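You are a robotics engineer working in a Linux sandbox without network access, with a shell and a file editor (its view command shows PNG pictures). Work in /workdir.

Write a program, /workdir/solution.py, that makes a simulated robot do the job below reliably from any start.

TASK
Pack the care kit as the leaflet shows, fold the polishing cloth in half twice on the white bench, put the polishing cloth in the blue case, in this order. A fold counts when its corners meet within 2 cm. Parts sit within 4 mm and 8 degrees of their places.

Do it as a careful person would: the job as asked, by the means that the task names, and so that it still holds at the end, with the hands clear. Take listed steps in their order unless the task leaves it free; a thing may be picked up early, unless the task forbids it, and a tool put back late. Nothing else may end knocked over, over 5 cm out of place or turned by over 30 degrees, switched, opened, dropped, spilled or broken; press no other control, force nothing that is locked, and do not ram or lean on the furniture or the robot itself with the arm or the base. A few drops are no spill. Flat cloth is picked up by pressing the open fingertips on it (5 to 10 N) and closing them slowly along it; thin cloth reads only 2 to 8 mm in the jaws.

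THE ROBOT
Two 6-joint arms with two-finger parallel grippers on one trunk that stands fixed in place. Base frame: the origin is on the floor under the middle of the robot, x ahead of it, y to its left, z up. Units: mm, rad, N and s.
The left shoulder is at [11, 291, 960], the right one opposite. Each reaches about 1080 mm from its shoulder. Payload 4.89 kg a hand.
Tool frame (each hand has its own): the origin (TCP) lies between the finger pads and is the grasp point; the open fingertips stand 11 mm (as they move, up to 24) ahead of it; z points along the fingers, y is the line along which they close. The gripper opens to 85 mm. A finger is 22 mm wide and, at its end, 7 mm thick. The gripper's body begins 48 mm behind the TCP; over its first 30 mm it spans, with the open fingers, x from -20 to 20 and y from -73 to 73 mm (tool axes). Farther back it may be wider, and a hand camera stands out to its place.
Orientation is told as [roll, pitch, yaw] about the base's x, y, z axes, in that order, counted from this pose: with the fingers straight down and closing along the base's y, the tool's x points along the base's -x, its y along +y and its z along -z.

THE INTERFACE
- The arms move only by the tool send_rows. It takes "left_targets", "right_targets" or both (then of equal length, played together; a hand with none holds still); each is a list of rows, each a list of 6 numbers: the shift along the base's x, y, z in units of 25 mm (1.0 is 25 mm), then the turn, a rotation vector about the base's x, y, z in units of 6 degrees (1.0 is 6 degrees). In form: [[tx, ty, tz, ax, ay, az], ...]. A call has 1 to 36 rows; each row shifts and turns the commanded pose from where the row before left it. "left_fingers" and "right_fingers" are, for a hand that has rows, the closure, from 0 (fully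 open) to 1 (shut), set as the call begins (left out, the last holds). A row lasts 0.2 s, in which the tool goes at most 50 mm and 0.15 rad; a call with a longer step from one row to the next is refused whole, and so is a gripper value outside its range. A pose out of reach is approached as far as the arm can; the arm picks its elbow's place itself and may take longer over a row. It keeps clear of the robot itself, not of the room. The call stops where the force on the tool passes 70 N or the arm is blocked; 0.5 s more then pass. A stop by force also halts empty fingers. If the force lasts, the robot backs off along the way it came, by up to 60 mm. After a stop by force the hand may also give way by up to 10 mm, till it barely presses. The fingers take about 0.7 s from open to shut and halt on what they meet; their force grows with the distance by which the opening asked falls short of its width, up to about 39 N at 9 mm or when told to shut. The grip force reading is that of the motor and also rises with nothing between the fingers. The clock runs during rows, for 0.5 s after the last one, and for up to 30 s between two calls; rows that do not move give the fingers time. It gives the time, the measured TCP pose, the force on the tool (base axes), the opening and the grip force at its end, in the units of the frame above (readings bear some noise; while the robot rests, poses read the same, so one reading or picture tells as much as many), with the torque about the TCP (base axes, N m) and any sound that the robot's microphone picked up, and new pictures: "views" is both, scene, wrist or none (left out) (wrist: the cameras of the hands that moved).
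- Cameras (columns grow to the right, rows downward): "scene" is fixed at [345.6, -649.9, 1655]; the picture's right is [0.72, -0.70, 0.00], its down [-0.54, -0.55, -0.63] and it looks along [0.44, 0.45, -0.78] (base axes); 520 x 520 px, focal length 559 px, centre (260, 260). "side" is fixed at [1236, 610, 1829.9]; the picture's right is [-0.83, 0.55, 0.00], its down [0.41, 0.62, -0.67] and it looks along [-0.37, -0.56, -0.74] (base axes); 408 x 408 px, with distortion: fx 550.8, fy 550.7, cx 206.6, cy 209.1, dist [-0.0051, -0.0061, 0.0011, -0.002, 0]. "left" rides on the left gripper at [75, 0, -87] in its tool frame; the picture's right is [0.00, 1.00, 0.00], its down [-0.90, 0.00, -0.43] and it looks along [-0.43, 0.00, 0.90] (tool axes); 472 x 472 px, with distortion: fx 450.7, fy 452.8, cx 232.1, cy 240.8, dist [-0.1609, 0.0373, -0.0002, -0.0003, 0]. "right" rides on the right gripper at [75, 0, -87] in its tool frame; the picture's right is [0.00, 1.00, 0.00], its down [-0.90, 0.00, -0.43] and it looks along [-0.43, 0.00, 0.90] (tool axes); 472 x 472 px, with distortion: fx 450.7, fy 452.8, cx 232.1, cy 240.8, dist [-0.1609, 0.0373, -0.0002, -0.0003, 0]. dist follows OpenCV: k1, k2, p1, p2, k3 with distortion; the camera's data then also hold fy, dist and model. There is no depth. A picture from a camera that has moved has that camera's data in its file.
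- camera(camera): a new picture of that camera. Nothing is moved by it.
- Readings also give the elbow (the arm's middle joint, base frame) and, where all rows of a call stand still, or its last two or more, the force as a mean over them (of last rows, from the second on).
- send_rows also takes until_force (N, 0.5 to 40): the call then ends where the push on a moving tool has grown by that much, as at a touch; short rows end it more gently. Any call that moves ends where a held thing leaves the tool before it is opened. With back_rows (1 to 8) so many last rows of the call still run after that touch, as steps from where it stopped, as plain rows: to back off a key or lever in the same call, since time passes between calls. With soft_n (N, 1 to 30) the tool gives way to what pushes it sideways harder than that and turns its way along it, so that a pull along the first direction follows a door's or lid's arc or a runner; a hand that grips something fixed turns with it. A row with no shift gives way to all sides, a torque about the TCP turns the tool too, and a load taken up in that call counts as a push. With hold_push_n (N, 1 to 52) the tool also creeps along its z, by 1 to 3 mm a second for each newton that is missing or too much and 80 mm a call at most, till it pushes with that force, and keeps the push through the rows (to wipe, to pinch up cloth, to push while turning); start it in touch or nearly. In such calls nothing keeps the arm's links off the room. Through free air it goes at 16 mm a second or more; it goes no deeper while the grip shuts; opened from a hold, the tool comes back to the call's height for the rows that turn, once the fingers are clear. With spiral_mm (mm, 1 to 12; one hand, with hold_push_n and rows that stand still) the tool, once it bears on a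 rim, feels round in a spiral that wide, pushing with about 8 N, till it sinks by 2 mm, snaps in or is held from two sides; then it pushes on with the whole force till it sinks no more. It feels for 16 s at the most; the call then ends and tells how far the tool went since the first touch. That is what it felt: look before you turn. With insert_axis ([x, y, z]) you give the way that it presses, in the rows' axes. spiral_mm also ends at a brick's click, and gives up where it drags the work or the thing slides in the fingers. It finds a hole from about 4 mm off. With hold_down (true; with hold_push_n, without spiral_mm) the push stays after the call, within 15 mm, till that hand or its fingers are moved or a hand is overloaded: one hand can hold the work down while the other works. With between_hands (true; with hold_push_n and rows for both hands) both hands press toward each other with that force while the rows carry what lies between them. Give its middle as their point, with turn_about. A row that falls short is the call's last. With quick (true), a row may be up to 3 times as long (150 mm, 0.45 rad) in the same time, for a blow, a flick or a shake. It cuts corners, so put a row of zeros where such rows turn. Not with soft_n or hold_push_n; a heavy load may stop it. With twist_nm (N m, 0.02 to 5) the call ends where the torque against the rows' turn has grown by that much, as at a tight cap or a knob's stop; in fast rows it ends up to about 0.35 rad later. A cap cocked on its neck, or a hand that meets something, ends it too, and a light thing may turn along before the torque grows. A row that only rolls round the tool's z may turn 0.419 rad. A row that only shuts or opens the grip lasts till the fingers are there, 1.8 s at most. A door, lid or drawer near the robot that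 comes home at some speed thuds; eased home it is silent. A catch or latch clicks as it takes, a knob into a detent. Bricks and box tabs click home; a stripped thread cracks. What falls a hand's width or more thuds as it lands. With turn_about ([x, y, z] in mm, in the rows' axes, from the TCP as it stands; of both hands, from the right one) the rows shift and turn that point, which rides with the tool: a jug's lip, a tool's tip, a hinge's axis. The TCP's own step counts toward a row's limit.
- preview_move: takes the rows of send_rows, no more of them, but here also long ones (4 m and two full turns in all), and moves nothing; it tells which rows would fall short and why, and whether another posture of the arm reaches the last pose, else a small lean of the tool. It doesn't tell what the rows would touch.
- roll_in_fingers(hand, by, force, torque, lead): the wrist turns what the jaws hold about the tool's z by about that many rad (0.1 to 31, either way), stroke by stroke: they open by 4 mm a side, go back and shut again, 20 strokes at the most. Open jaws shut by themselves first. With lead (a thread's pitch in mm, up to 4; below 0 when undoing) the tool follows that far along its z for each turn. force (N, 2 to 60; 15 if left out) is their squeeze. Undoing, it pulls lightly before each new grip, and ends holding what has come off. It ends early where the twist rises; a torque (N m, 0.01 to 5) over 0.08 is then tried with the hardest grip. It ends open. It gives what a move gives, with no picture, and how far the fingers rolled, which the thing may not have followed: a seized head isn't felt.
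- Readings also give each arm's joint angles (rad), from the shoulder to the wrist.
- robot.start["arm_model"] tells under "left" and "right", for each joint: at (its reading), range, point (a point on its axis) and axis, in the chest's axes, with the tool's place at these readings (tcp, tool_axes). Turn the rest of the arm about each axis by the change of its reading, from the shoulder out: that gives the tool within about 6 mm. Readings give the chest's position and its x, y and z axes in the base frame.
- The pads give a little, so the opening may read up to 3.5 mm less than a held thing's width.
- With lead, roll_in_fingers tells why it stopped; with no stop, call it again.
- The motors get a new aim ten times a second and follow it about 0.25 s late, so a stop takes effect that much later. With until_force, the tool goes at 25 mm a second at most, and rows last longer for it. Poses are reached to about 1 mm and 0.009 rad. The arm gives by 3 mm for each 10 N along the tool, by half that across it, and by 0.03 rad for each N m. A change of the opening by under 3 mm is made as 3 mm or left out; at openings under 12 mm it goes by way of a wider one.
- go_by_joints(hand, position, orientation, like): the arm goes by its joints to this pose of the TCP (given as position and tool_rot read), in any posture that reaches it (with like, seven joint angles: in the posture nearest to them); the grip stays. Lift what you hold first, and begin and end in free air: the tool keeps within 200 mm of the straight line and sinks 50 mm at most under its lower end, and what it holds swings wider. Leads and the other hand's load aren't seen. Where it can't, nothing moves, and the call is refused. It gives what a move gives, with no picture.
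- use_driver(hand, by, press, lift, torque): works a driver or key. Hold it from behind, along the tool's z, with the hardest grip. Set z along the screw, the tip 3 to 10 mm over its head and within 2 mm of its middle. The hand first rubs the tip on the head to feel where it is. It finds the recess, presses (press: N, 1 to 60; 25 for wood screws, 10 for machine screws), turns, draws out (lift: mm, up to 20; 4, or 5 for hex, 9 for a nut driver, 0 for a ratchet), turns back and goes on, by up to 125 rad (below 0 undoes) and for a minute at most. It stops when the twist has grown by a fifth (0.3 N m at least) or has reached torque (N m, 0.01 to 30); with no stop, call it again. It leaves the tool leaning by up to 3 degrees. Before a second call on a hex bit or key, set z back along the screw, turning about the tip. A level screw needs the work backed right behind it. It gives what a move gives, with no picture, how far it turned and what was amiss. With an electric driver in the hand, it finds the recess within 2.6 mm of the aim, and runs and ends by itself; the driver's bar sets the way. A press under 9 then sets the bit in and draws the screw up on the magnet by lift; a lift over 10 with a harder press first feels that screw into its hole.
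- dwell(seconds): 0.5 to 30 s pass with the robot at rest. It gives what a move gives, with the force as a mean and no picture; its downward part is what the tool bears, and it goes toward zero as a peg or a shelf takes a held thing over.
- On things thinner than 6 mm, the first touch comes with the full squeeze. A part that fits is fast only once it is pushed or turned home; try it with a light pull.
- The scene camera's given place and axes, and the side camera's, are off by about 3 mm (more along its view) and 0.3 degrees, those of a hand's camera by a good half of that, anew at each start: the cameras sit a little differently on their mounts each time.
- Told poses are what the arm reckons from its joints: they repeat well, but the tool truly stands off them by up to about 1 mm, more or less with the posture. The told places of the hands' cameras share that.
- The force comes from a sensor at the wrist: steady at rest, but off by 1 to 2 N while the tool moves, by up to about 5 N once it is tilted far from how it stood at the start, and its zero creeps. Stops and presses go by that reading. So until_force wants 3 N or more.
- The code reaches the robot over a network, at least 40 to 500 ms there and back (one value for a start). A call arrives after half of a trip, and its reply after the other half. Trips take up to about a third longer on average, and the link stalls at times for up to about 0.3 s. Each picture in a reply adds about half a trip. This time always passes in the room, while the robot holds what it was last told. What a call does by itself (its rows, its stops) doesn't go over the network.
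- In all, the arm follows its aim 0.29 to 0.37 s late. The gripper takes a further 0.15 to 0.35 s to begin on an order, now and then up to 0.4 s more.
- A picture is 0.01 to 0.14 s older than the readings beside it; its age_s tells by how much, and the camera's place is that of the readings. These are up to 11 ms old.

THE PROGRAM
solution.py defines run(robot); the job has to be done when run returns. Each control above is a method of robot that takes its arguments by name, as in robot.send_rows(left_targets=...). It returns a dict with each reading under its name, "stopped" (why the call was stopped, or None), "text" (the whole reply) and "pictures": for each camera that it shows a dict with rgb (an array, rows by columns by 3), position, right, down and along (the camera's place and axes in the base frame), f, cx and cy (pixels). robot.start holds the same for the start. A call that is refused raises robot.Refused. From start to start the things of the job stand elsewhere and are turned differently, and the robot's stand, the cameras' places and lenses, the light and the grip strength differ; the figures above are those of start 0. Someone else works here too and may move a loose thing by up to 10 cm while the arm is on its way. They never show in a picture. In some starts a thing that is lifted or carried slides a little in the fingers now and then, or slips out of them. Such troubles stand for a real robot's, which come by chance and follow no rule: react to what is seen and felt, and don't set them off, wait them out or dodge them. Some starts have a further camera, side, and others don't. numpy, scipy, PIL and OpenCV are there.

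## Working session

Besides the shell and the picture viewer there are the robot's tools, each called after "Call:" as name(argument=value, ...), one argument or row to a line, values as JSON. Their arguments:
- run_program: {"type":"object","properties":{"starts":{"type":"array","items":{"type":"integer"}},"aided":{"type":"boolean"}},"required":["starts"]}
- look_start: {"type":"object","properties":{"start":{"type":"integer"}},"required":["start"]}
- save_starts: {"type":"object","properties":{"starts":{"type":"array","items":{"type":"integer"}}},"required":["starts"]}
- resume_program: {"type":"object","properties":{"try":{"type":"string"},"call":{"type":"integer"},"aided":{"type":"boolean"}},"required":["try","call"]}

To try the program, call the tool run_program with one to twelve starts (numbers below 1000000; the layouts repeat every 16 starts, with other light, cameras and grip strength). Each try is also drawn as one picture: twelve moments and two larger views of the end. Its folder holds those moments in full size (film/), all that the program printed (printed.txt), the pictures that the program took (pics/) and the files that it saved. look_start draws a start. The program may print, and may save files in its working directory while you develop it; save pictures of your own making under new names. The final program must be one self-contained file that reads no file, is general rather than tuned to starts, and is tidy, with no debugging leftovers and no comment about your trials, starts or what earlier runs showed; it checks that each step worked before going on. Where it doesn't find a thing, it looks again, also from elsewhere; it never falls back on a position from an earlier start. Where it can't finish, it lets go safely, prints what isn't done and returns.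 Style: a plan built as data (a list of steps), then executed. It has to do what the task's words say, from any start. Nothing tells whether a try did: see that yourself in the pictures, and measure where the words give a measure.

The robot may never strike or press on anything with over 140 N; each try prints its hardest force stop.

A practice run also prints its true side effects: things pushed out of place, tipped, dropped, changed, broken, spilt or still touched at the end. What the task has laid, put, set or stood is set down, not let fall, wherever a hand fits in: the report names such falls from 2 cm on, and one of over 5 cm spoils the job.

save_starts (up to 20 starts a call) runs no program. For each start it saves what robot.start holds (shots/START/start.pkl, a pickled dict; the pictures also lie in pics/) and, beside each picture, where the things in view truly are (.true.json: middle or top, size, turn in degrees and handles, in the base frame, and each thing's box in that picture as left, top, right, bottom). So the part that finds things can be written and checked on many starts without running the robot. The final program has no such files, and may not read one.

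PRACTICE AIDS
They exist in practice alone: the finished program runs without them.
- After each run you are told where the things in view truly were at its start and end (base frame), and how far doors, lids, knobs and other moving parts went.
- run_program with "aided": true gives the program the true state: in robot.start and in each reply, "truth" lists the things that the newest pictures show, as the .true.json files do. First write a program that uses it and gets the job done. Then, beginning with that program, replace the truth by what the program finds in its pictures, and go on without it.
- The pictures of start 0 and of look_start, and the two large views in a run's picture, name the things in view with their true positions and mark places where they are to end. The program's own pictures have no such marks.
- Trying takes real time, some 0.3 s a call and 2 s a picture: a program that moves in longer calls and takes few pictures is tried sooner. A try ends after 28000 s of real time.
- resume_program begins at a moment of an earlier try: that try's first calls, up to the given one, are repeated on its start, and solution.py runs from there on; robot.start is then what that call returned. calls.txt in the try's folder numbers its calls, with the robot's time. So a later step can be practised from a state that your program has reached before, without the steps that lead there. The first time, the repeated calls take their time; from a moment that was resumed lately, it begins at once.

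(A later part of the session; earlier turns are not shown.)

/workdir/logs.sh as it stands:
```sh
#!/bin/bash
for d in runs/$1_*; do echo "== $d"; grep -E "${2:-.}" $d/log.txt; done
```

```bash
cd /workdir && ls && ./logs.sh 027 | head -200
```

```text
D.py
L.py
__pycache__
chk.py
dev.py
e1.py
e10.py
e11.py
e12.py
e13.py
e14.py
e15.py
e16.py
e17.py
e18.py
e19.py
e2.py
e20.py
e21.py
e3.py
e4.py
e5.py
e6.py
e7.py
e8.py
e9.py
last.sh
lib0.py
logs.sh
mk.sh
pics
runs
sheet.py
shots
solution.py
src
start0
t1.py
t2.py
t3.py
t4.py
t5.py
t6.py
t7.py
t8.py
t9.py
v
x_common.py
== runs/027_start16
variant 45 0 0 46 5
edge 0.12 -0.05
sheet [11.7 13.1] 1.00
mid err [2.61 1.30] [1.38 -2.94]
gather 4.50 3.50
lay [188.0 250 0 155.0 184] 16.5
fold1 [877, 191, 742] [[-344,2,-2],[-348,-5,-18],[-11,-3,-1]] d01 344 d23 337 d03 11 d12 18 ALL 349 open 0.52 top 752
sheet [6.61 18.6] 1.01
ends {left:[-20.0 193.5] right:[-29.9 17.5]}
lean 0.80
raised [-0.80 0.50 0.40] [-0.20 -1.00 0.20]
faces [2.80 [0.40 0.80 2.20]] [2.80 [0.40 -1.40 -0.40]]
hang [583, 195, 754] [[-6,-4,344],[-7,-12,352],[-4,-5,9]] d01 344 d23 343 d03 11 d12 11 ALL 352 open 0.04 top 1109
free {left:[594.2 195.5] right:[605.1 27.5]}
laid [592, 196, 741] [[65,-5,88],[64,-13,96],[1,-9,2]] d01 110 d23 113 d03 9 d12 11 ALL 116 open 0.26 top 839
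goal [70.8 107.1] 0.12
placed [592, 196, 741] [[8,-6,23],[3,-14,27],[1,-9,3]] d01 25 d23 25 d03 10 d12 10 ALL 31 open 0.25 top 777
FOLD2 [592, 196, 741] [[11,-2,7],[-1,-11,4],[0,-9,2]] d01 13 d23 3 d03 9 d12 15 ALL 15 open 0.26 top 773
sheet [7.45 10.1] 1.04
pressed [753.5 113.4 764.4] [-0.70 -2.00 4.40]
shut 6.00 [735.1 113.1 767.2]
got [592, 196, 741] [[13,-3,7],[1,-10,4],[1,-9,2]] d01 15 d23 2 d03 9 d12 14 ALL 15 open 0.24 top 773
keys [775.8 -309.1 260 -1.48] 126.9
up [674, 156, 838] [[-31,9,25],[-39,3,11],[-19,3,5]] d01 41 d23 21 d03 20 d12 17 ALL 41 open 0.07 top 1024
in [826, -345, 745] [[36,3,24],[30,17,25],[30,14,4]] d01 43 d23 21 d03 33 d12 15 ALL 43 open 0.21 top 776
CASE [826, -346, 745] [[42,2,21],[35,17,20],[37,12,0]] d01 47 d23 21 d03 39 d12 17 ALL 47 open 0.23 top 773
== runs/027_start18
variant 60 20 0 36 5
edge 0.76 0.06
sheet [10.3 14.2] 1.00
mid err [0.67 0.16] [1.23 -2.94]
gather 2.70 3.10
lay [203.0 225 0 155.0 184] 84.9
fold1 [776, 164, 742] [[-343,4,-3],[-347,-3,-19],[-10,-4,-1]] d01 343 d23 337 d03 11 d12 18 ALL 348 open 0.51 top 752
sheet [4.29 13.0] 0.98
ends {left:[-20.0 168.5] right:[-30.1 -5.49]}
lean 0.72
raised [-0.10 0.60 -0.50] [-0.50 0.40 -0.60]
faces [2.30 [1.70 0.90 2.40]] [2.70 [0.00 0.40 0.50]]
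hang [485, 167, 757] [[-9,-2,343],[-10,-9,350],[-4,-8,6]] d01 343 d23 344 d03 11 d12 10 ALL 350 open 0.04 top 1111
free {left:[496.7 165.5] right:[514.8 -2.48]}
laid [496, 164, 741] [[79,1,89],[78,-7,96],[1,-11,2]] d01 119 d23 122 d03 11 d12 11 ALL 124 open 0.26 top 842
goal [72.6 78.0] 0.12
placed [496, 164, 741] [[4,-5,24],[1,-13,27],[1,-11,2]] d01 25 d23 25 d03 11 d12 9 ALL 30 open 0.25 top 775
FOLD2 [496, 163, 741] [[2,-1,6],[-5,-7,3],[0,-11,2]] d01 6 d23 6 d03 11 d12 10 ALL 11 open 0.26 top 768
sheet [6.30 11.6] 1.02
pressed [657.7 85.2 764.8] [0.20 -0.90 5.90]
shut 8.40 [645.2 84.1 766.4]
got [496, 163, 741] [[6,0,7],[-4,-6,3],[1,-10,2]] d01 9 d23 6 d03 10 d12 12 ALL 12 open 0.24 top 771
keys [739.2 -293.1 260 -1.66] 157.0
up [597, 146, 829] [[-56,-7,19],[-74,-92,-88],[-17,-87,-88]] d01 60 d23 57 d03 125 d12 138 ALL 147 open 0.12 top 1011
in [778, -298, 747] [[7,-11,12],[-124,101,-6],[-17,-11,-2]] d01 18 d23 155 d03 20 d12 173 ALL 173 open 0.25 top 785
CASE [779, -297, 745] [[7,-9,12],[-125,100,-4],[-17,-12,0]] d01 17 d23 156 d03 21 d12 172 ALL 172 open 0.25 top 787
== runs/027_start20
variant 45 20 15 58 5
edge 0.67 0.14
sheet [2.61 17.5] 0.98
mid err [0.48 -2.20] [1.74 2.94]
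gather 3.00 4.90
lay [188.0 250 0 155.0 184] 16.2
fold1 [876, 192, 742] [[-343,1,-2],[-347,-5,-17],[-10,-4,-1]] d01 343 d23 337 d03 11 d12 17 ALL 347 open 0.52 top 752
sheet [5.66 16.5] 1.00
ends {left:[-20.9 198.5] right:[-29.1 23.5]}
lean 0.80
raised [-0.80 1.30 2.00] [-2.30 -2.10 -0.70]
faces [2.70 [0.00 1.10 2.90]] [2.30 [-1.80 -1.80 -0.10]]
hang [581, 190, 755] [[-6,1,343],[-7,-6,352],[-4,-3,9]] d01 343 d23 343 d03 10 d12 11 ALL 352 open 0.04 top 1111
free {left:[591.4 192.6] right:[605.6 24.5]}
laid [594, 190, 741] [[81,0,88],[80,-7,96],[2,-7,2]] d01 120 d23 122 d03 8 d12 11 ALL 125 open 0.27 top 840
goal [68.6 104.7] 0.12
placed [594, 190, 741] [[3,-8,23],[-2,-16,27],[2,-7,2]] d01 25 d23 27 d03 8 d12 10 ALL 31 open 0.25 top 776
FOLD2 [594, 190, 741] [[0,-6,6],[-8,-13,3],[1,-7,2]] d01 8 d23 11 d03 7 d12 11 ALL 16 open 0.26 top 774
sheet [9.90 16.2] 1.06
pressed [749.0 131.4 761.9] [0.40 -0.20 4.80]
shut 8.40 [724.1 128.4 766.6]
got [594, 190, 741] [[-1,-7,6],[-9,-13,2],[1,-7,2]] d01 9 d23 12 d03 7 d12 11 ALL 16 open 0.24 top 776
keys [665.6 -451.8 260 0.40] 163.9
up [661, 187, 836] [[-30,2,40],[27,-86,-95],[-16,-35,-95]] d01 50 d23 67 d03 102 d12 171 ALL 171 open 0.10 top 1023
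in [670, -385, 749] [[15,2,12],[38,-86,-4],[34,68,27]] d01 19 d23 157 d03 81 d12 92 ALL 157 open 0.20 top 795
CASE [670, -384, 746] [[14,1,9],[39,-87,-1],[35,67,29]] d01 17 d23 157 d03 81 d12 92 ALL 157 open 0.22 top 796
== runs/027_start22
variant 30 0 15 36 3
edge -0.16 -0.09
sheet [8.74 17.3] 1.00
mid err [-1.70 -1.09] [2.23 -2.11]
gather 6.00 4.40
lay [173.0 225 0 155.0 184] 17.0
fold1 [878, 166, 742] [[-344,2,-1],[-350,-2,-17],[-12,-3,-1]] d01 344 d23 338 d03 12 d12 18 ALL 350 open 0.52 top 757
sheet [8.67 15.5] 1.01
ends {left:[-21.1 170.5] right:[-27.9 -5.52]}
lean 0.80
raised [-1.90 -1.00 -2.30] [-2.70 2.20 -1.20]
faces [2.30 [-1.60 -1.50 -2.50]] [2.30 [-1.50 2.20 0.10]]
hang [581, 162, 750] [[-8,5,344],[-9,0,354],[-4,-2,11]] d01 344 d23 343 d03 12 d12 11 ALL 354 open 0.05 top 1108
free {left:[586.0 166.5] right:[600.8 -3.54]}
laid [586, 163, 741] [[66,4,83],[65,-2,93],[3,-4,2]] d01 106 d23 110 d03 5 d12 12 ALL 113 open 0.26 top 838
goal [63.8 78.2] 0.12
placed [586, 163, 741] [[6,-2,19],[0,-8,24],[2,-4,2]] d01 20 d23 22 d03 5 d12 10 ALL 25 open 0.25 top 772
FOLD2 [586, 163, 741] [[9,1,6],[-3,-4,3],[2,-4,2]] d01 11 d23 5 d03 5 d12 13 ALL 13 open 0.27 top 763
sheet [10.0 14.2] 1.07
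pressed [751.4 100.5 765.0] [-0.70 -0.70 4.20]
shut 3.90 [738.0 99.1 770.9]
got [586, 163, 741] [[14,0,6],[0,-5,4],[2,-4,2]] d01 15 d23 3 d03 5 d12 15 ALL 15 open 0.25 top 769
keys [646.3 -433.6 260 -0.40] 179.9
up [675, 159, 834] [[-30,-6,27],[-32,-18,9],[-14,-12,7]] d01 41 d23 19 d03 20 d12 22 ALL 41 open 0.06 top 1019
in [688, -383, 745] [[14,1,12],[-6,-4,18],[-2,4,11]] d01 18 d23 11 d03 12 d12 21 ALL 21 open 0.22 top 777
CASE [689, -383, 745] [[16,3,11],[-5,-2,16],[-1,5,10]] d01 20 d23 10 d03 11 d12 22 ALL 22 open 0.24 top 774
== runs/027_start23
variant 80 0 15 46 7
edge -0.77 0.15
sheet [6.63 15.5] 0.96
mid err [0.25 0.44] [-0.03 0.72]
gather 2.00 2.80
lay [223.0 225 0 155.0 184] 72.3
fold1 [773, 165, 743] [[-343,3,-6],[-345,-1,-20],[-8,-4,-2]] d01 343 d23 337 d03 9 d12 15 ALL 346 open 0.51 top 752
sheet [6.61 14.4] 1.00
ends {left:[-21.9 173.5] right:[-31.1 -2.48]}
lean 0.72
raised [-0.80 1.90 -1.00] [0.40 0.10 0.00]
faces [2.40 [0.40 1.50 1.30]] [2.80 [0.80 -0.30 0.60]]
hang [482, 168, 757] [[-8,-2,344],[-9,-8,350],[-5,-6,6]] d01 344 d23 344 d03 10 d12 9 ALL 350 open 0.04 top 1110
free {left:[493.0 168.5] right:[511.2 -1.49]}
laid [494, 166, 741] [[60,0,89],[59,-6,95],[1,-10,2]] d01 107 d23 110 d03 10 d12 9 ALL 112 open 0.25 top 841
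goal [72.7 80.3] 0.12
placed [494, 166, 741] [[5,-7,24],[2,-14,27],[1,-10,2]] d01 25 d23 25 d03 10 d12 8 ALL 30 open 0.25 top 772
FOLD2 [494, 166, 741] [[0,-4,7],[-8,-10,2],[1,-10,2]] d01 8 d23 9 d03 10 d12 11 ALL 13 open 0.27 top 767
sheet [9.43 15.6] 1.07
pressed [648.9 105.2 763.7] [1.00 -0.50 8.00]
shut 6.00 [632.0 103.5 766.3]
got [494, 166, 741] [[0,-4,7],[-8,-10,2],[1,-10,2]] d01 8 d23 9 d03 10 d12 11 ALL 13 open 0.24 top 775
keys [561.3 -462.7 260 0.02] 227.0
up [545, 156, 854] [[-17,3,12],[-9,-3,-4],[-3,-5,5]] d01 21 d23 11 d03 8 d12 19 ALL 21 open 0.08 top 1019
in [582, -394, 745] [[4,-3,5],[-9,-13,0],[4,-4,2]] d01 7 d23 16 d03 6 d12 17 ALL 17 open 0.24 top 777
CASE [583, -394, 745] [[4,-2,5],[-9,-12,0],[3,-4,2]] d01 7 d23 15 d03 5 d12 17 ALL 17 open 0.25 top 772
== runs/027_start26
variant 45 20 0 46 3
edge -0.25 -0.01
sheet [10.2 13.6] 1.00
mid err [1.21 1.17] [0.67 -1.74]
gather 2.90 2.30
lay [188.0 250 0 155.0 184] 16.8
fold1 [873, 190, 743] [[-342,3,-6],[-344,-3,-20],[-8,-4,-2]] d01 342 d23 336 d03 9 d12 15 ALL 345 open 0.51 top 753
sheet [5.63 11.5] 0.99
ends {left:[-20.0 195.5] right:[-29.0 21.5]}
lean 0.80
raised [-1.10 0.90 0.70] [0.70 1.10 -2.20]
faces [2.90 [1.20 1.10 3.60]] [2.90 [1.50 1.30 -1.20]]
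hang [582, 192, 756] [[-8,0,343],[-9,-8,349],[-5,-7,6]] d01 343 d23 343 d03 10 d12 10 ALL 349 open 0.04 top 1110
free {left:[593.8 191.5] right:[610.8 22.5]}
laid [592, 190, 741] [[81,2,88],[80,-6,94],[1,-12,2]] d01 120 d23 121 d03 12 d12 10 ALL 124 open 0.26 top 840
goal [70.7 104.1] 0.12
placed [591, 189, 741] [[5,-3,23],[2,-12,25],[2,-11,2]] d01 24 d23 23 d03 11 d12 10 ALL 28 open 0.25 top 772
FOLD2 [591, 188, 741] [[3,0,6],[-4,-8,3],[1,-11,2]] d01 7 d23 6 d03 11 d12 11 ALL 12 open 0.26 top 762
sheet [8.27 13.7] 1.05
pressed [753.6 114.7 764.4] [-0.40 -0.40 3.10]
shut 3.50 [734.1 113.5 767.3]
got [592, 188, 741] [[3,0,6],[-4,-7,3],[1,-10,2]] d01 7 d23 6 d03 10 d12 10 ALL 11 open 0.24 top 767
keys [710.4 -378.9 260 -1.01] 177.3
up [657, 184, 837] [[-44,-9,32],[-33,-15,15],[4,-25,12]] d01 55 d23 38 d03 28 d12 21 ALL 55 open 0.07 top 1023
in [771, -345, 745] [[26,-14,2],[12,-9,2],[-6,-21,7]] d01 30 d23 22 d03 23 d12 15 ALL 33 open 0.23 top 782
CASE [771, -345, 745] [[27,-14,2],[12,-9,2],[-6,-21,7]] d01 30 d23 22 d03 23 d12 16 ALL 34 open 0.25 top 772
```

```bash
cd /workdir && cat src/e_cloth.py
```

```text
# ---------------------------------------------------------------- seeing the cloth

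CLOTH = 342.0
SIDE = {"left": 1, "right": -1}
CLOTH_LOOKOUTS = [[(450, 170, 0.1), (650, 170, 0.1)], [(450, 450, 0.1), (650, 430, 0.1), (520, -60, 0.1)]]


def cloth_patch(views, centre, half, step, level=BENCH + 3):
    """Points of the largest piece of cloth within a square around a place."""
    steps = np.arange(-half, half, step)
    points = grid(centre[0] + steps, centre[1] + steps, level)
    cloth = np.max([mosaic([view], "cloth", points)[0] for view in views], 0) > 0.5
    labels, count = ndimage.label(ndimage.binary_opening(cloth, iterations=2))
    if count == 0:
        return np.zeros((0, 2))
    return points[ndimage.binary_fill_holes(labels == 1 + np.argmax(np.bincount(labels.ravel())[1:]))][:, :2]


@dataclass
class Outline:
    """The cloth from above: its points, one to the square millimetre."""
    points: np.ndarray

    @property
    def middle(self):
        return self.points.mean(0)

    def frame(self, yaw):
        """Axes along its sides, those nearest to a bearing."""
        box = cv2.boxPoints(cv2.minAreaRect(np.float32(self.points)))
        return Frame(self.middle, yaw + wrap(bearing(box[1] - box[0]) - yaw, math.pi / 2))

    def corner(self, frame, x, y):
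        """The outermost place of the layers at the corner on the side that two signs give."""
        local = frame.local(self.points) * [x, y]
        near = np.linalg.norm(local - local[np.argmax(local.sum(1))], axis=1) < 20
        return frame.place(*(local[near].max(0) * [x, y]))

    def is_sheet(self, length, width):
        """Whether it is a rectangle of this size, with its layers within the allowed offset."""
        sides = np.sort(cv2.minAreaRect(np.float32(self.points))[1]) - [width, length]
        dbg('sheet', sides, len(self.points) / length / width)
        return bool(-15 < sides.min() and sides.max() < 28 and len(self.points) > 0.9 * length * width)


def outline(views, centre, half=300.0, level=BENCH + 3):
    points = cloth_patch(views, centre, half, 1.0, level)
    return Outline(points) if len(points) > 500 else None


def look_down(cell, hand, xy, distance):
    """A picture from nearly straight above, its columns along the bench's edge."""
    return cell.look_at(hand, at(xy, BENCH), distance, cell.edge.yaw - cell.rig.reach[hand].outward(xy), -0.35, MAX_OPENING)


def edge_in(views, guess, depths, alongs):
    """The bench's near edge, searched at these depths from a guess; its x leads onto the bench."""
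    step = depths[1] - depths[0]
    points = grid(depths, alongs, BENCH)
    points[..., :2] = guess.place(points[..., 0], points[..., 1])
    pale, seen = mosaic(views, "pale", points)
    bare = seen & (mosaic(views, "cloth", points)[0] < 0.3)
    rise = ndimage.gaussian_filter1d(pale, 4.0, axis=0, order=1) * 10 * ndimage.minimum_filter1d(bare, 25, axis=0)
    found = np.array([(along, depths[0] + step * summit(line[None])[1][0])
                      for along, line in zip(alongs, rise.T) if line.max() > 0.45]).reshape(-1, 2)
    if len(found) < 8:
        return None
    misses = lambda line: line[0] + line[1] * found[:, 0] - found[:, 1]
    line = least_squares(misses, [np.median(found[:, 1]), 0.0], loss="cauchy", f_scale=step).x
    if np.median(np.abs(misses(line))) > 2 * step:
        return None
    return Frame(guess.place(line[0], 0.0), guess.yaw - math.atan(line[1]))


def find_edge(cell):
    """Finds the bench's near edge from afar, then from close by."""
    for y in (-50.0, -250.0, 100.0):
        cell.edge = Frame(np.array([500.0, 0.0]), 0.0)
        wide = look_down(cell, PACKER, np.array([500.0, y]), 480)
        rough = edge_in([wide], cell.edge, np.arange(-260, 260, 2.0), y + np.arange(-240, 240, 6.0))
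        if rough:
            cell.edge = rough
            views = [look_down(cell, PACKER, rough.place(25, along), 280) for along in (-40, 170)]
            cell.edge = edge_in(views, rough, np.arange(-25, 25, 0.6), np.arange(-180, 320, 4.0))
            if cell.edge:
                return
    raise Trouble("the edge of the white bench was not found")


def search_cloth(cell):
    """The cloth's rough outline, from wherever it takes."""
    cell.travel("right", PARKED["right"], tool())
    views = []
    for lookouts in CLOTH_LOOKOUTS:
        for x, y, lean in lookouts:
            cell.travel("left", np.array([x, y, BENCH + 420.0]), tool(0, lean - 0.3), MAX_OPENING)
            views.append(cell.look("left"))
        points = cloth_patch(views, cell.edge.place(250, 150), 600, 3.0)
        found = outline(views, points.mean(0)) if len(points) else None
        if found and len(found.points) > 0.9 * CLOTH ** 2:
            break
    if not found:
        raise Trouble("the polishing cloth was not found")
    return found


def still_there(views, shape, centre):
    """Whether the pictures show the cloth where an outline has it."""
    steps = np.arange(-300, 300, 4.0)
    points = grid(centre[0] + steps, centre[1] + steps, BENCH + 3)
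    cloth, seen = mosaic(views, "cloth", points)
    expected = np.zeros(seen.shape, bool)
    expected[tuple(np.clip((shape.points - centre + 302) // 4, 0, len(steps) - 1).astype(int).T)] = True
    return not ndimage.binary_erosion(seen & (expected != (cloth > 0.5)), iterations=2).sum() > 12


# ---------------------------------------------------------------- handling the cloth

def fingertips(xy, height, axes, opening=0.0):
    """The pose that puts the middle between the fingertips at a height over the bench."""
    return at(xy, BENCH + height) - tip_ahead(opening) * axes[:, 2], axes


def beak(yaw, lean, side, splay=0.0):
    """Tool axes that lean towards a bearing with one finger over the other, the camera on the given side."""
    return tool(yaw - side * math.pi / 2, lean, yaw) @ turn([0, -splay, 0])


def carry_cloth(cell, poses, keys, step=15.0):
    rig = cell.rig
    if not rig.trace(poses, keys, step):
        dbg('SHORT', rig.reply['stopped'], keys[-1], *[(h, rig.pose(h)[0], p[0]) for h, p in poses(*keys[-1]).items()])
        raise Trouble("the cloth could not be carried along its way")


def rise(cell, hands, first=35.0):
    """Takes hands up from the cloth, slowly at first."""
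    rig = cell.rig
    rig.glide({h: (rig.aim[h][0] + first * UP, None) for h in hands}, 8.0)
    rig.glide({h: (at(rig.aim[h][0], TRAVEL + 25), None) for h in hands})


def gather(cell, hands):
    """Presses the open fingertips on flat cloth and closes them slowly along it."""
    rig = cell.rig
    rig.stay(hands, 4, hold_push_n=7.0)
    for opening, rows in ((24, 2), (14, 2), (0, 6)):
        rig.stay(hands, rows, {h: opening for h in hands}, hold_push_n=7.0)
    dbg('gather', *[rig.opening(h) for h in hands])


def pinch_overhang(cell, spots, splay):
    """Takes cloth by its faces where it hangs over the edge. Spots are (along the edge, camera side) by hand."""
    rig, edge = cell.rig, cell.edge

    def poses(out, height, opening, lean):
        """Out and height are those of the lower fingertip."""
        found = {}
        for hand, (along, side) in spots.items():
            p, axes = fingertips(edge.place(-out, along), height, beak(edge.yaw, lean, side, splay), opening)
            found[hand] = p + axes[:, 1] * np.sign(axes[2, 1]) * opening / 2, axes
        return found

    for lean in (0.8, 0.72, 0.64, 0.56):
        wide = min(50 / math.sin(lean), MAX_OPENING)
        stages = [poses(0, 150, wide, 0.2), poses(40, 50, wide, lean), poses(38, -32, wide, lean), poses(6, -32, wide, lean)]
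        if rig.reaches(stages):
            break
    dbg('lean', lean)
    for stage, step in zip(stages + [poses(6, 7, wide, lean)], (45, 45, 25, 10, 8)):
        if not rig.glide(stage, step, {h: wide for h in spots}):
            dbg('hem', rig.reply['stopped'], [(rig.pose(h)[0], stage[h][0]) for h in spots])
            raise Trouble("the edge of the bench is out of reach")
        if step == 10: look(cell, 'left', 'under')
    dbg('raised', *[rig.force(h) for h in spots])
    for opening in (56, 40, 24, 10):
        rig.glide(poses(5, 7, opening, lean), openings={h: opening for h in spots})
    rig.stay(spots, 1, {h: 0 for h in spots})
    dbg('faces', *[(rig.opening(h), rig.force(h)) for h in spots])
    return lean


def slip_out(cell, hands, yaw):
    """Raises the upper of two leaning fingers and draws both back, so that the end that they held lies down."""
    rig = cell.rig
    upward = {h: rig.aim[h][1][:, 1] * np.sign(rig.aim[h][1][2, 1]) for h in hands}
    rig.glide({h: (rig.aim[h][0] + 11 * upward[h], None) for h in hands}, 4.0, {h: 26 for h in hands})
    rig.glide({h: (rig.aim[h][0] + at(-32 * heading(yaw), 4), None) for h in hands}, 6.0)
    rise(cell, hands)


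def fold_once(cell):
    """Lifts the cloth by its middle line, so that it hangs in half, and lays it with one end over the edge."""
    rig, edge = cell.rig, cell.edge

    def bar(x, y, yaw, half, height):
        return {h: fingertips(edge.place(x, y) + SIDE[h] * half * heading(edge.yaw + yaw), height, tool(edge.yaw + yaw))
                for h in HANDS}

    shape = search_cloth(cell)
    for _ in range(4):
        frame = shape.frame(edge.yaw)
        views = [look_down(cell, h, frame.place(0, SIDE[h] * CLOTH / 2), 440) for h in HANDS]
        shape = outline(views, shape.middle) or search_cloth(cell)
        if not shape.is_sheet(CLOTH, CLOTH):
            continue
        frame = shape.frame(edge.yaw)
        left, right = (edge.local(np.mean([outline([view], shape.middle).corner(frame, x, y) for x in (1, -1)], 0))
                       for view, y in zip(views, (1, -1)))
        dbg('mid err', *[edge.place(*m) - (lambda C: (C[i] + C[j])[:2] / 2)(corners(rig.robot.camera(camera='scene'))) for m, i, j in ((left, 0, 3), (right, 1, 2))])
        half = CLOTH / 2 - 14
        start = (*(left + right) / 2, bearing(left - right), half)
        rig.glide(bar(*start, 130), openings={h: 38 for h in HANDS})
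        if still_there([cell.look(h) for h in HANDS], shape, shape.middle):
            break
        dbg('moved?')
    else:
        raise Trouble("the polishing cloth does not lie flat")
    rig.glide(bar(*start, 30))
    rig.glide(bar(*start, 2), 10.0)
    gather(cell, HANDS)

    def laying(y, skew):
        return [(half - OVER + skew * share, y + back, 0, half - 2, height) for share, back, height in
                ((1, 215, 184), (1, 205, 166), (1, 155, 136), (1, 80, 70), (0.8, 20, 25), (0.5, 5, 8), (0, 0, 6))]

    def slack(keys):
        return min(rig.reach[h].slack(*pose) for key in keys for h, pose in bar(*key).items())

    keys = max((laying(y, skew) for skew in SKEWS for y in (10, 35, 60, 85, 110)), key=lambda keys: min(slack(keys), 12))
    dbg('lay', keys[0], slack(keys))
    carry_cloth(cell, bar, [(*start, 2), (*start, 20), (*start[:3], half - 2, 184)] + keys)
    rig.stay(HANDS, 4, {h: 22 for h in HANDS})
    rise(cell, HANDS)
    cell.travel("left", PARKED["left"], tool())
    middle = keys[-1][1] + CLOTH / 4
    views = [look_down(cell, "right", edge.place(depth, middle), distance) for depth, distance in ((200, 360), (10, 280))]
    keep(rig.reply['pictures']['right']['rgb'][::-1, ::-1], 'fold1'); C3(rig, 'fold1', False)
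    strip = outline(views, edge.place(140, middle))
    if not (strip and strip.is_sheet(CLOTH, CLOTH / 2)):
        raise Trouble("the first fold is not even")
    cell.cloth = outline(views[1:], edge.place(0, middle), 130, BENCH - 2)


def fold_again(cell):
    """Lifts the strip by its overhanging end, lays the other end down and brings the held end onto it."""
    rig, edge = cell.rig, cell.edge
    ends = {h: edge.local(cell.cloth.corner(edge, -1, SIDE[h])) for h in HANDS}
    dbg('ends', ends)
    spots = {h: (ends[h][1] - SIDE[h] * 22, SIDE[h]) for h in HANDS}
    half, y = (spots["left"][0] - spots["right"][0]) / 2, (spots["left"][0] + spots["right"][0]) / 2

    def bar(x, y, height, lean, yaw=0.0):
        return {h: fingertips(edge.place(x, y) + SIDE[h] * half * heading(edge.yaw + yaw + math.pi / 2), height,
                              beak(edge.yaw + yaw, lean, SIDE[h], 0.12)) for h in HANDS}

    rig.glide({h: (p + [0, SIDE[h] * 60, 0], axes) for h, (p, axes) in bar(0, y, 220, 0.1).items()})
    lean = pinch_overhang(cell, spots, 0.12)
    x = 25
    carry_cloth(cell, bar, [(-5, y, 7, lean), (0, y, 40, 0.6), (60, y, 200, 0.2), (70, y, 300, 0), (50, y, 335, 0), (x, y, 346, 0)])
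    rig.robot.dwell(seconds=1.5)
    C3(rig, 'hang')
    over = (x + 80 + DRAG, y, 75, 0)
    carry_cloth(cell, bar, [(x, y, 346, 0), (x + 40, y, 314, 0), (x + 200, y, 186, 0)] + [(x + 280, y, 110, 0)] * (DRAG > 0) + [(x + 170 + DRAG, y, 130, 0), (x + 115 + DRAG, y, 90, 0), over])
    free = {}
    for hand in HANDS:
        seen = outline([look(cell, hand, 'free')], edge.place(over[0] - 85, y + SIDE[hand] * (half + 10)), 70)
        if seen is None:
            raise Trouble("the free end of the cloth is not where it was laid")
        free[hand] = edge.local(seen.corner(edge, -1, SIDE[hand]))
    dbg('free', {h: edge.place(*free[h]) for h in HANDS}); C3(rig, 'laid', False)
    yaw = np.clip(bearing(free["left"] - free["right"]) - bearing(ends["left"] - ends["right"]), -0.12, 0.12)
    goal = Frame(free["left"], yaw).place(*([-5, y] - ends["left"] + BIAS))
    dbg('goal', goal, yaw)
    carry_cloth(cell, bar, [(*over, 0), (goal[0] + 18, goal[1], 40, REL, yaw), (*goal, 14, REL, yaw)], 8.0)
    C3(rig, 'placed', True)
    slip_out(cell, HANDS, edge.yaw + yaw)
    cell.travel("left", PARKED["left"], tool())
    middle = edge.place(goal[0] + 65, goal[1])
    cell.cloth = outline([look_down(cell, "right", middle, 320)], middle, 200)
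    keep(rig.reply['pictures']['right']['rgb'][::-1, ::-1], 'fold2'); C3(rig, 'FOLD2', False)
    if not (cell.cloth and cell.cloth.is_sheet(CLOTH / 2, CLOTH / 2)):
        raise Trouble("the second fold is not even")


def stow_cloth(cell):
    """Takes the folded cloth by its thick fold and lays it on the free floor of the case."""
    rig, edge = cell.rig, cell.edge
    frame = cell.cloth.frame(edge.yaw)
    local = frame.local(cell.cloth.points)
    fold = local[np.abs(local[:, 1] - OFFY) < 12, 0].max()
    pin = fold + 5 - WIDE

    def straddle(opening, height):
        """One fingertip stays on the cloth; the other, behind the fold, reaches down to the bench."""
        axes = tool(frame.yaw + math.pi / 2, -0.1, frame.yaw)
        return fingertips(frame.place(pin + opening / 2, OFFY), height, axes, opening)

    cell.travel(PACKER, *straddle(WIDE, 50), WIDE)
    rig.move(PACKER, *straddle(WIDE, 8), 10.0)
    rig.stay([PACKER], 5, hold_push_n=PUSH); dbg('pressed', rig.pose(PACKER)[0], rig.force(PACKER)); look(cell, PACKER, 'pressed')
    was = WIDE
    for opening in [*range(WIDE - 8, 12, -8), 0]:
        rig.move(PACKER, rig.aim[PACKER][0] - at((was - max(opening, 8)) / 2 * heading(frame.yaw), 0), opening=opening, hold_push_n=PUSH)
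        was = opening
    rig.stay([PACKER], 4, hold_push_n=PUSH); dbg('shut', rig.opening(PACKER), rig.pose(PACKER)[0]); look(cell, PACKER, 'got'); C3(rig, 'got', False)
    one = lambda x, y, height, yaw: {PACKER: fingertips((x, y), height, tool(yaw + math.pi / 2))}

    def laying(yaw):
        floor = Frame(cell.case.place(0, -31), yaw)
        return [(*floor.place(x, OFFY), height, yaw) for x, height in
                ((-95, 260), (-95, 165), (-88, 138), (-55, 112), (-5, 68), (40, 30), (62, 16), (68, 12))]

    ways = [laying(wrap(cell.case.yaw + k * math.pi)) for k in (0, 1)]
    slack = lambda keys: min(rig.reach[PACKER].slack(*one(*key)[PACKER]) for key in keys)
    keys = max(ways, key=lambda keys: min(slack(keys), 20) - abs(keys[0][-1]))
    dbg('keys', keys[0], slack(keys))
    lifting = [(*frame.place(pin + x, OFFY), height, frame.yaw) for x, height in ((4, 12), (-5, 40), (-60, 150), (-70, 260))]
    rig.move(PACKER, *one(*lifting[0])[PACKER], 8.0)
    carry_cloth(cell, one, lifting); C3(rig, 'up'); zoom(cell, at(lifting[-1], 920), 'up')
    carry_cloth(cell, one, lifting[-1:] + keys[:1], 25.0)
    rig.robot.dwell(seconds=1.0)
    carry_cloth(cell, one, keys, 12.0); C3(rig, 'in')
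    for opening in (18, 30, 42):
        rig.shift(PACKER, at(5 * heading(keys[0][-1]), 0), opening=opening)
    rise(cell, [PACKER])
    look_down(cell, PACKER, cell.case.place(0, -31), 340)
    keep(rig.reply['pictures']['right']['rgb'][::-1, ::-1], 'case'); C3(rig, 'CASE', False)
```

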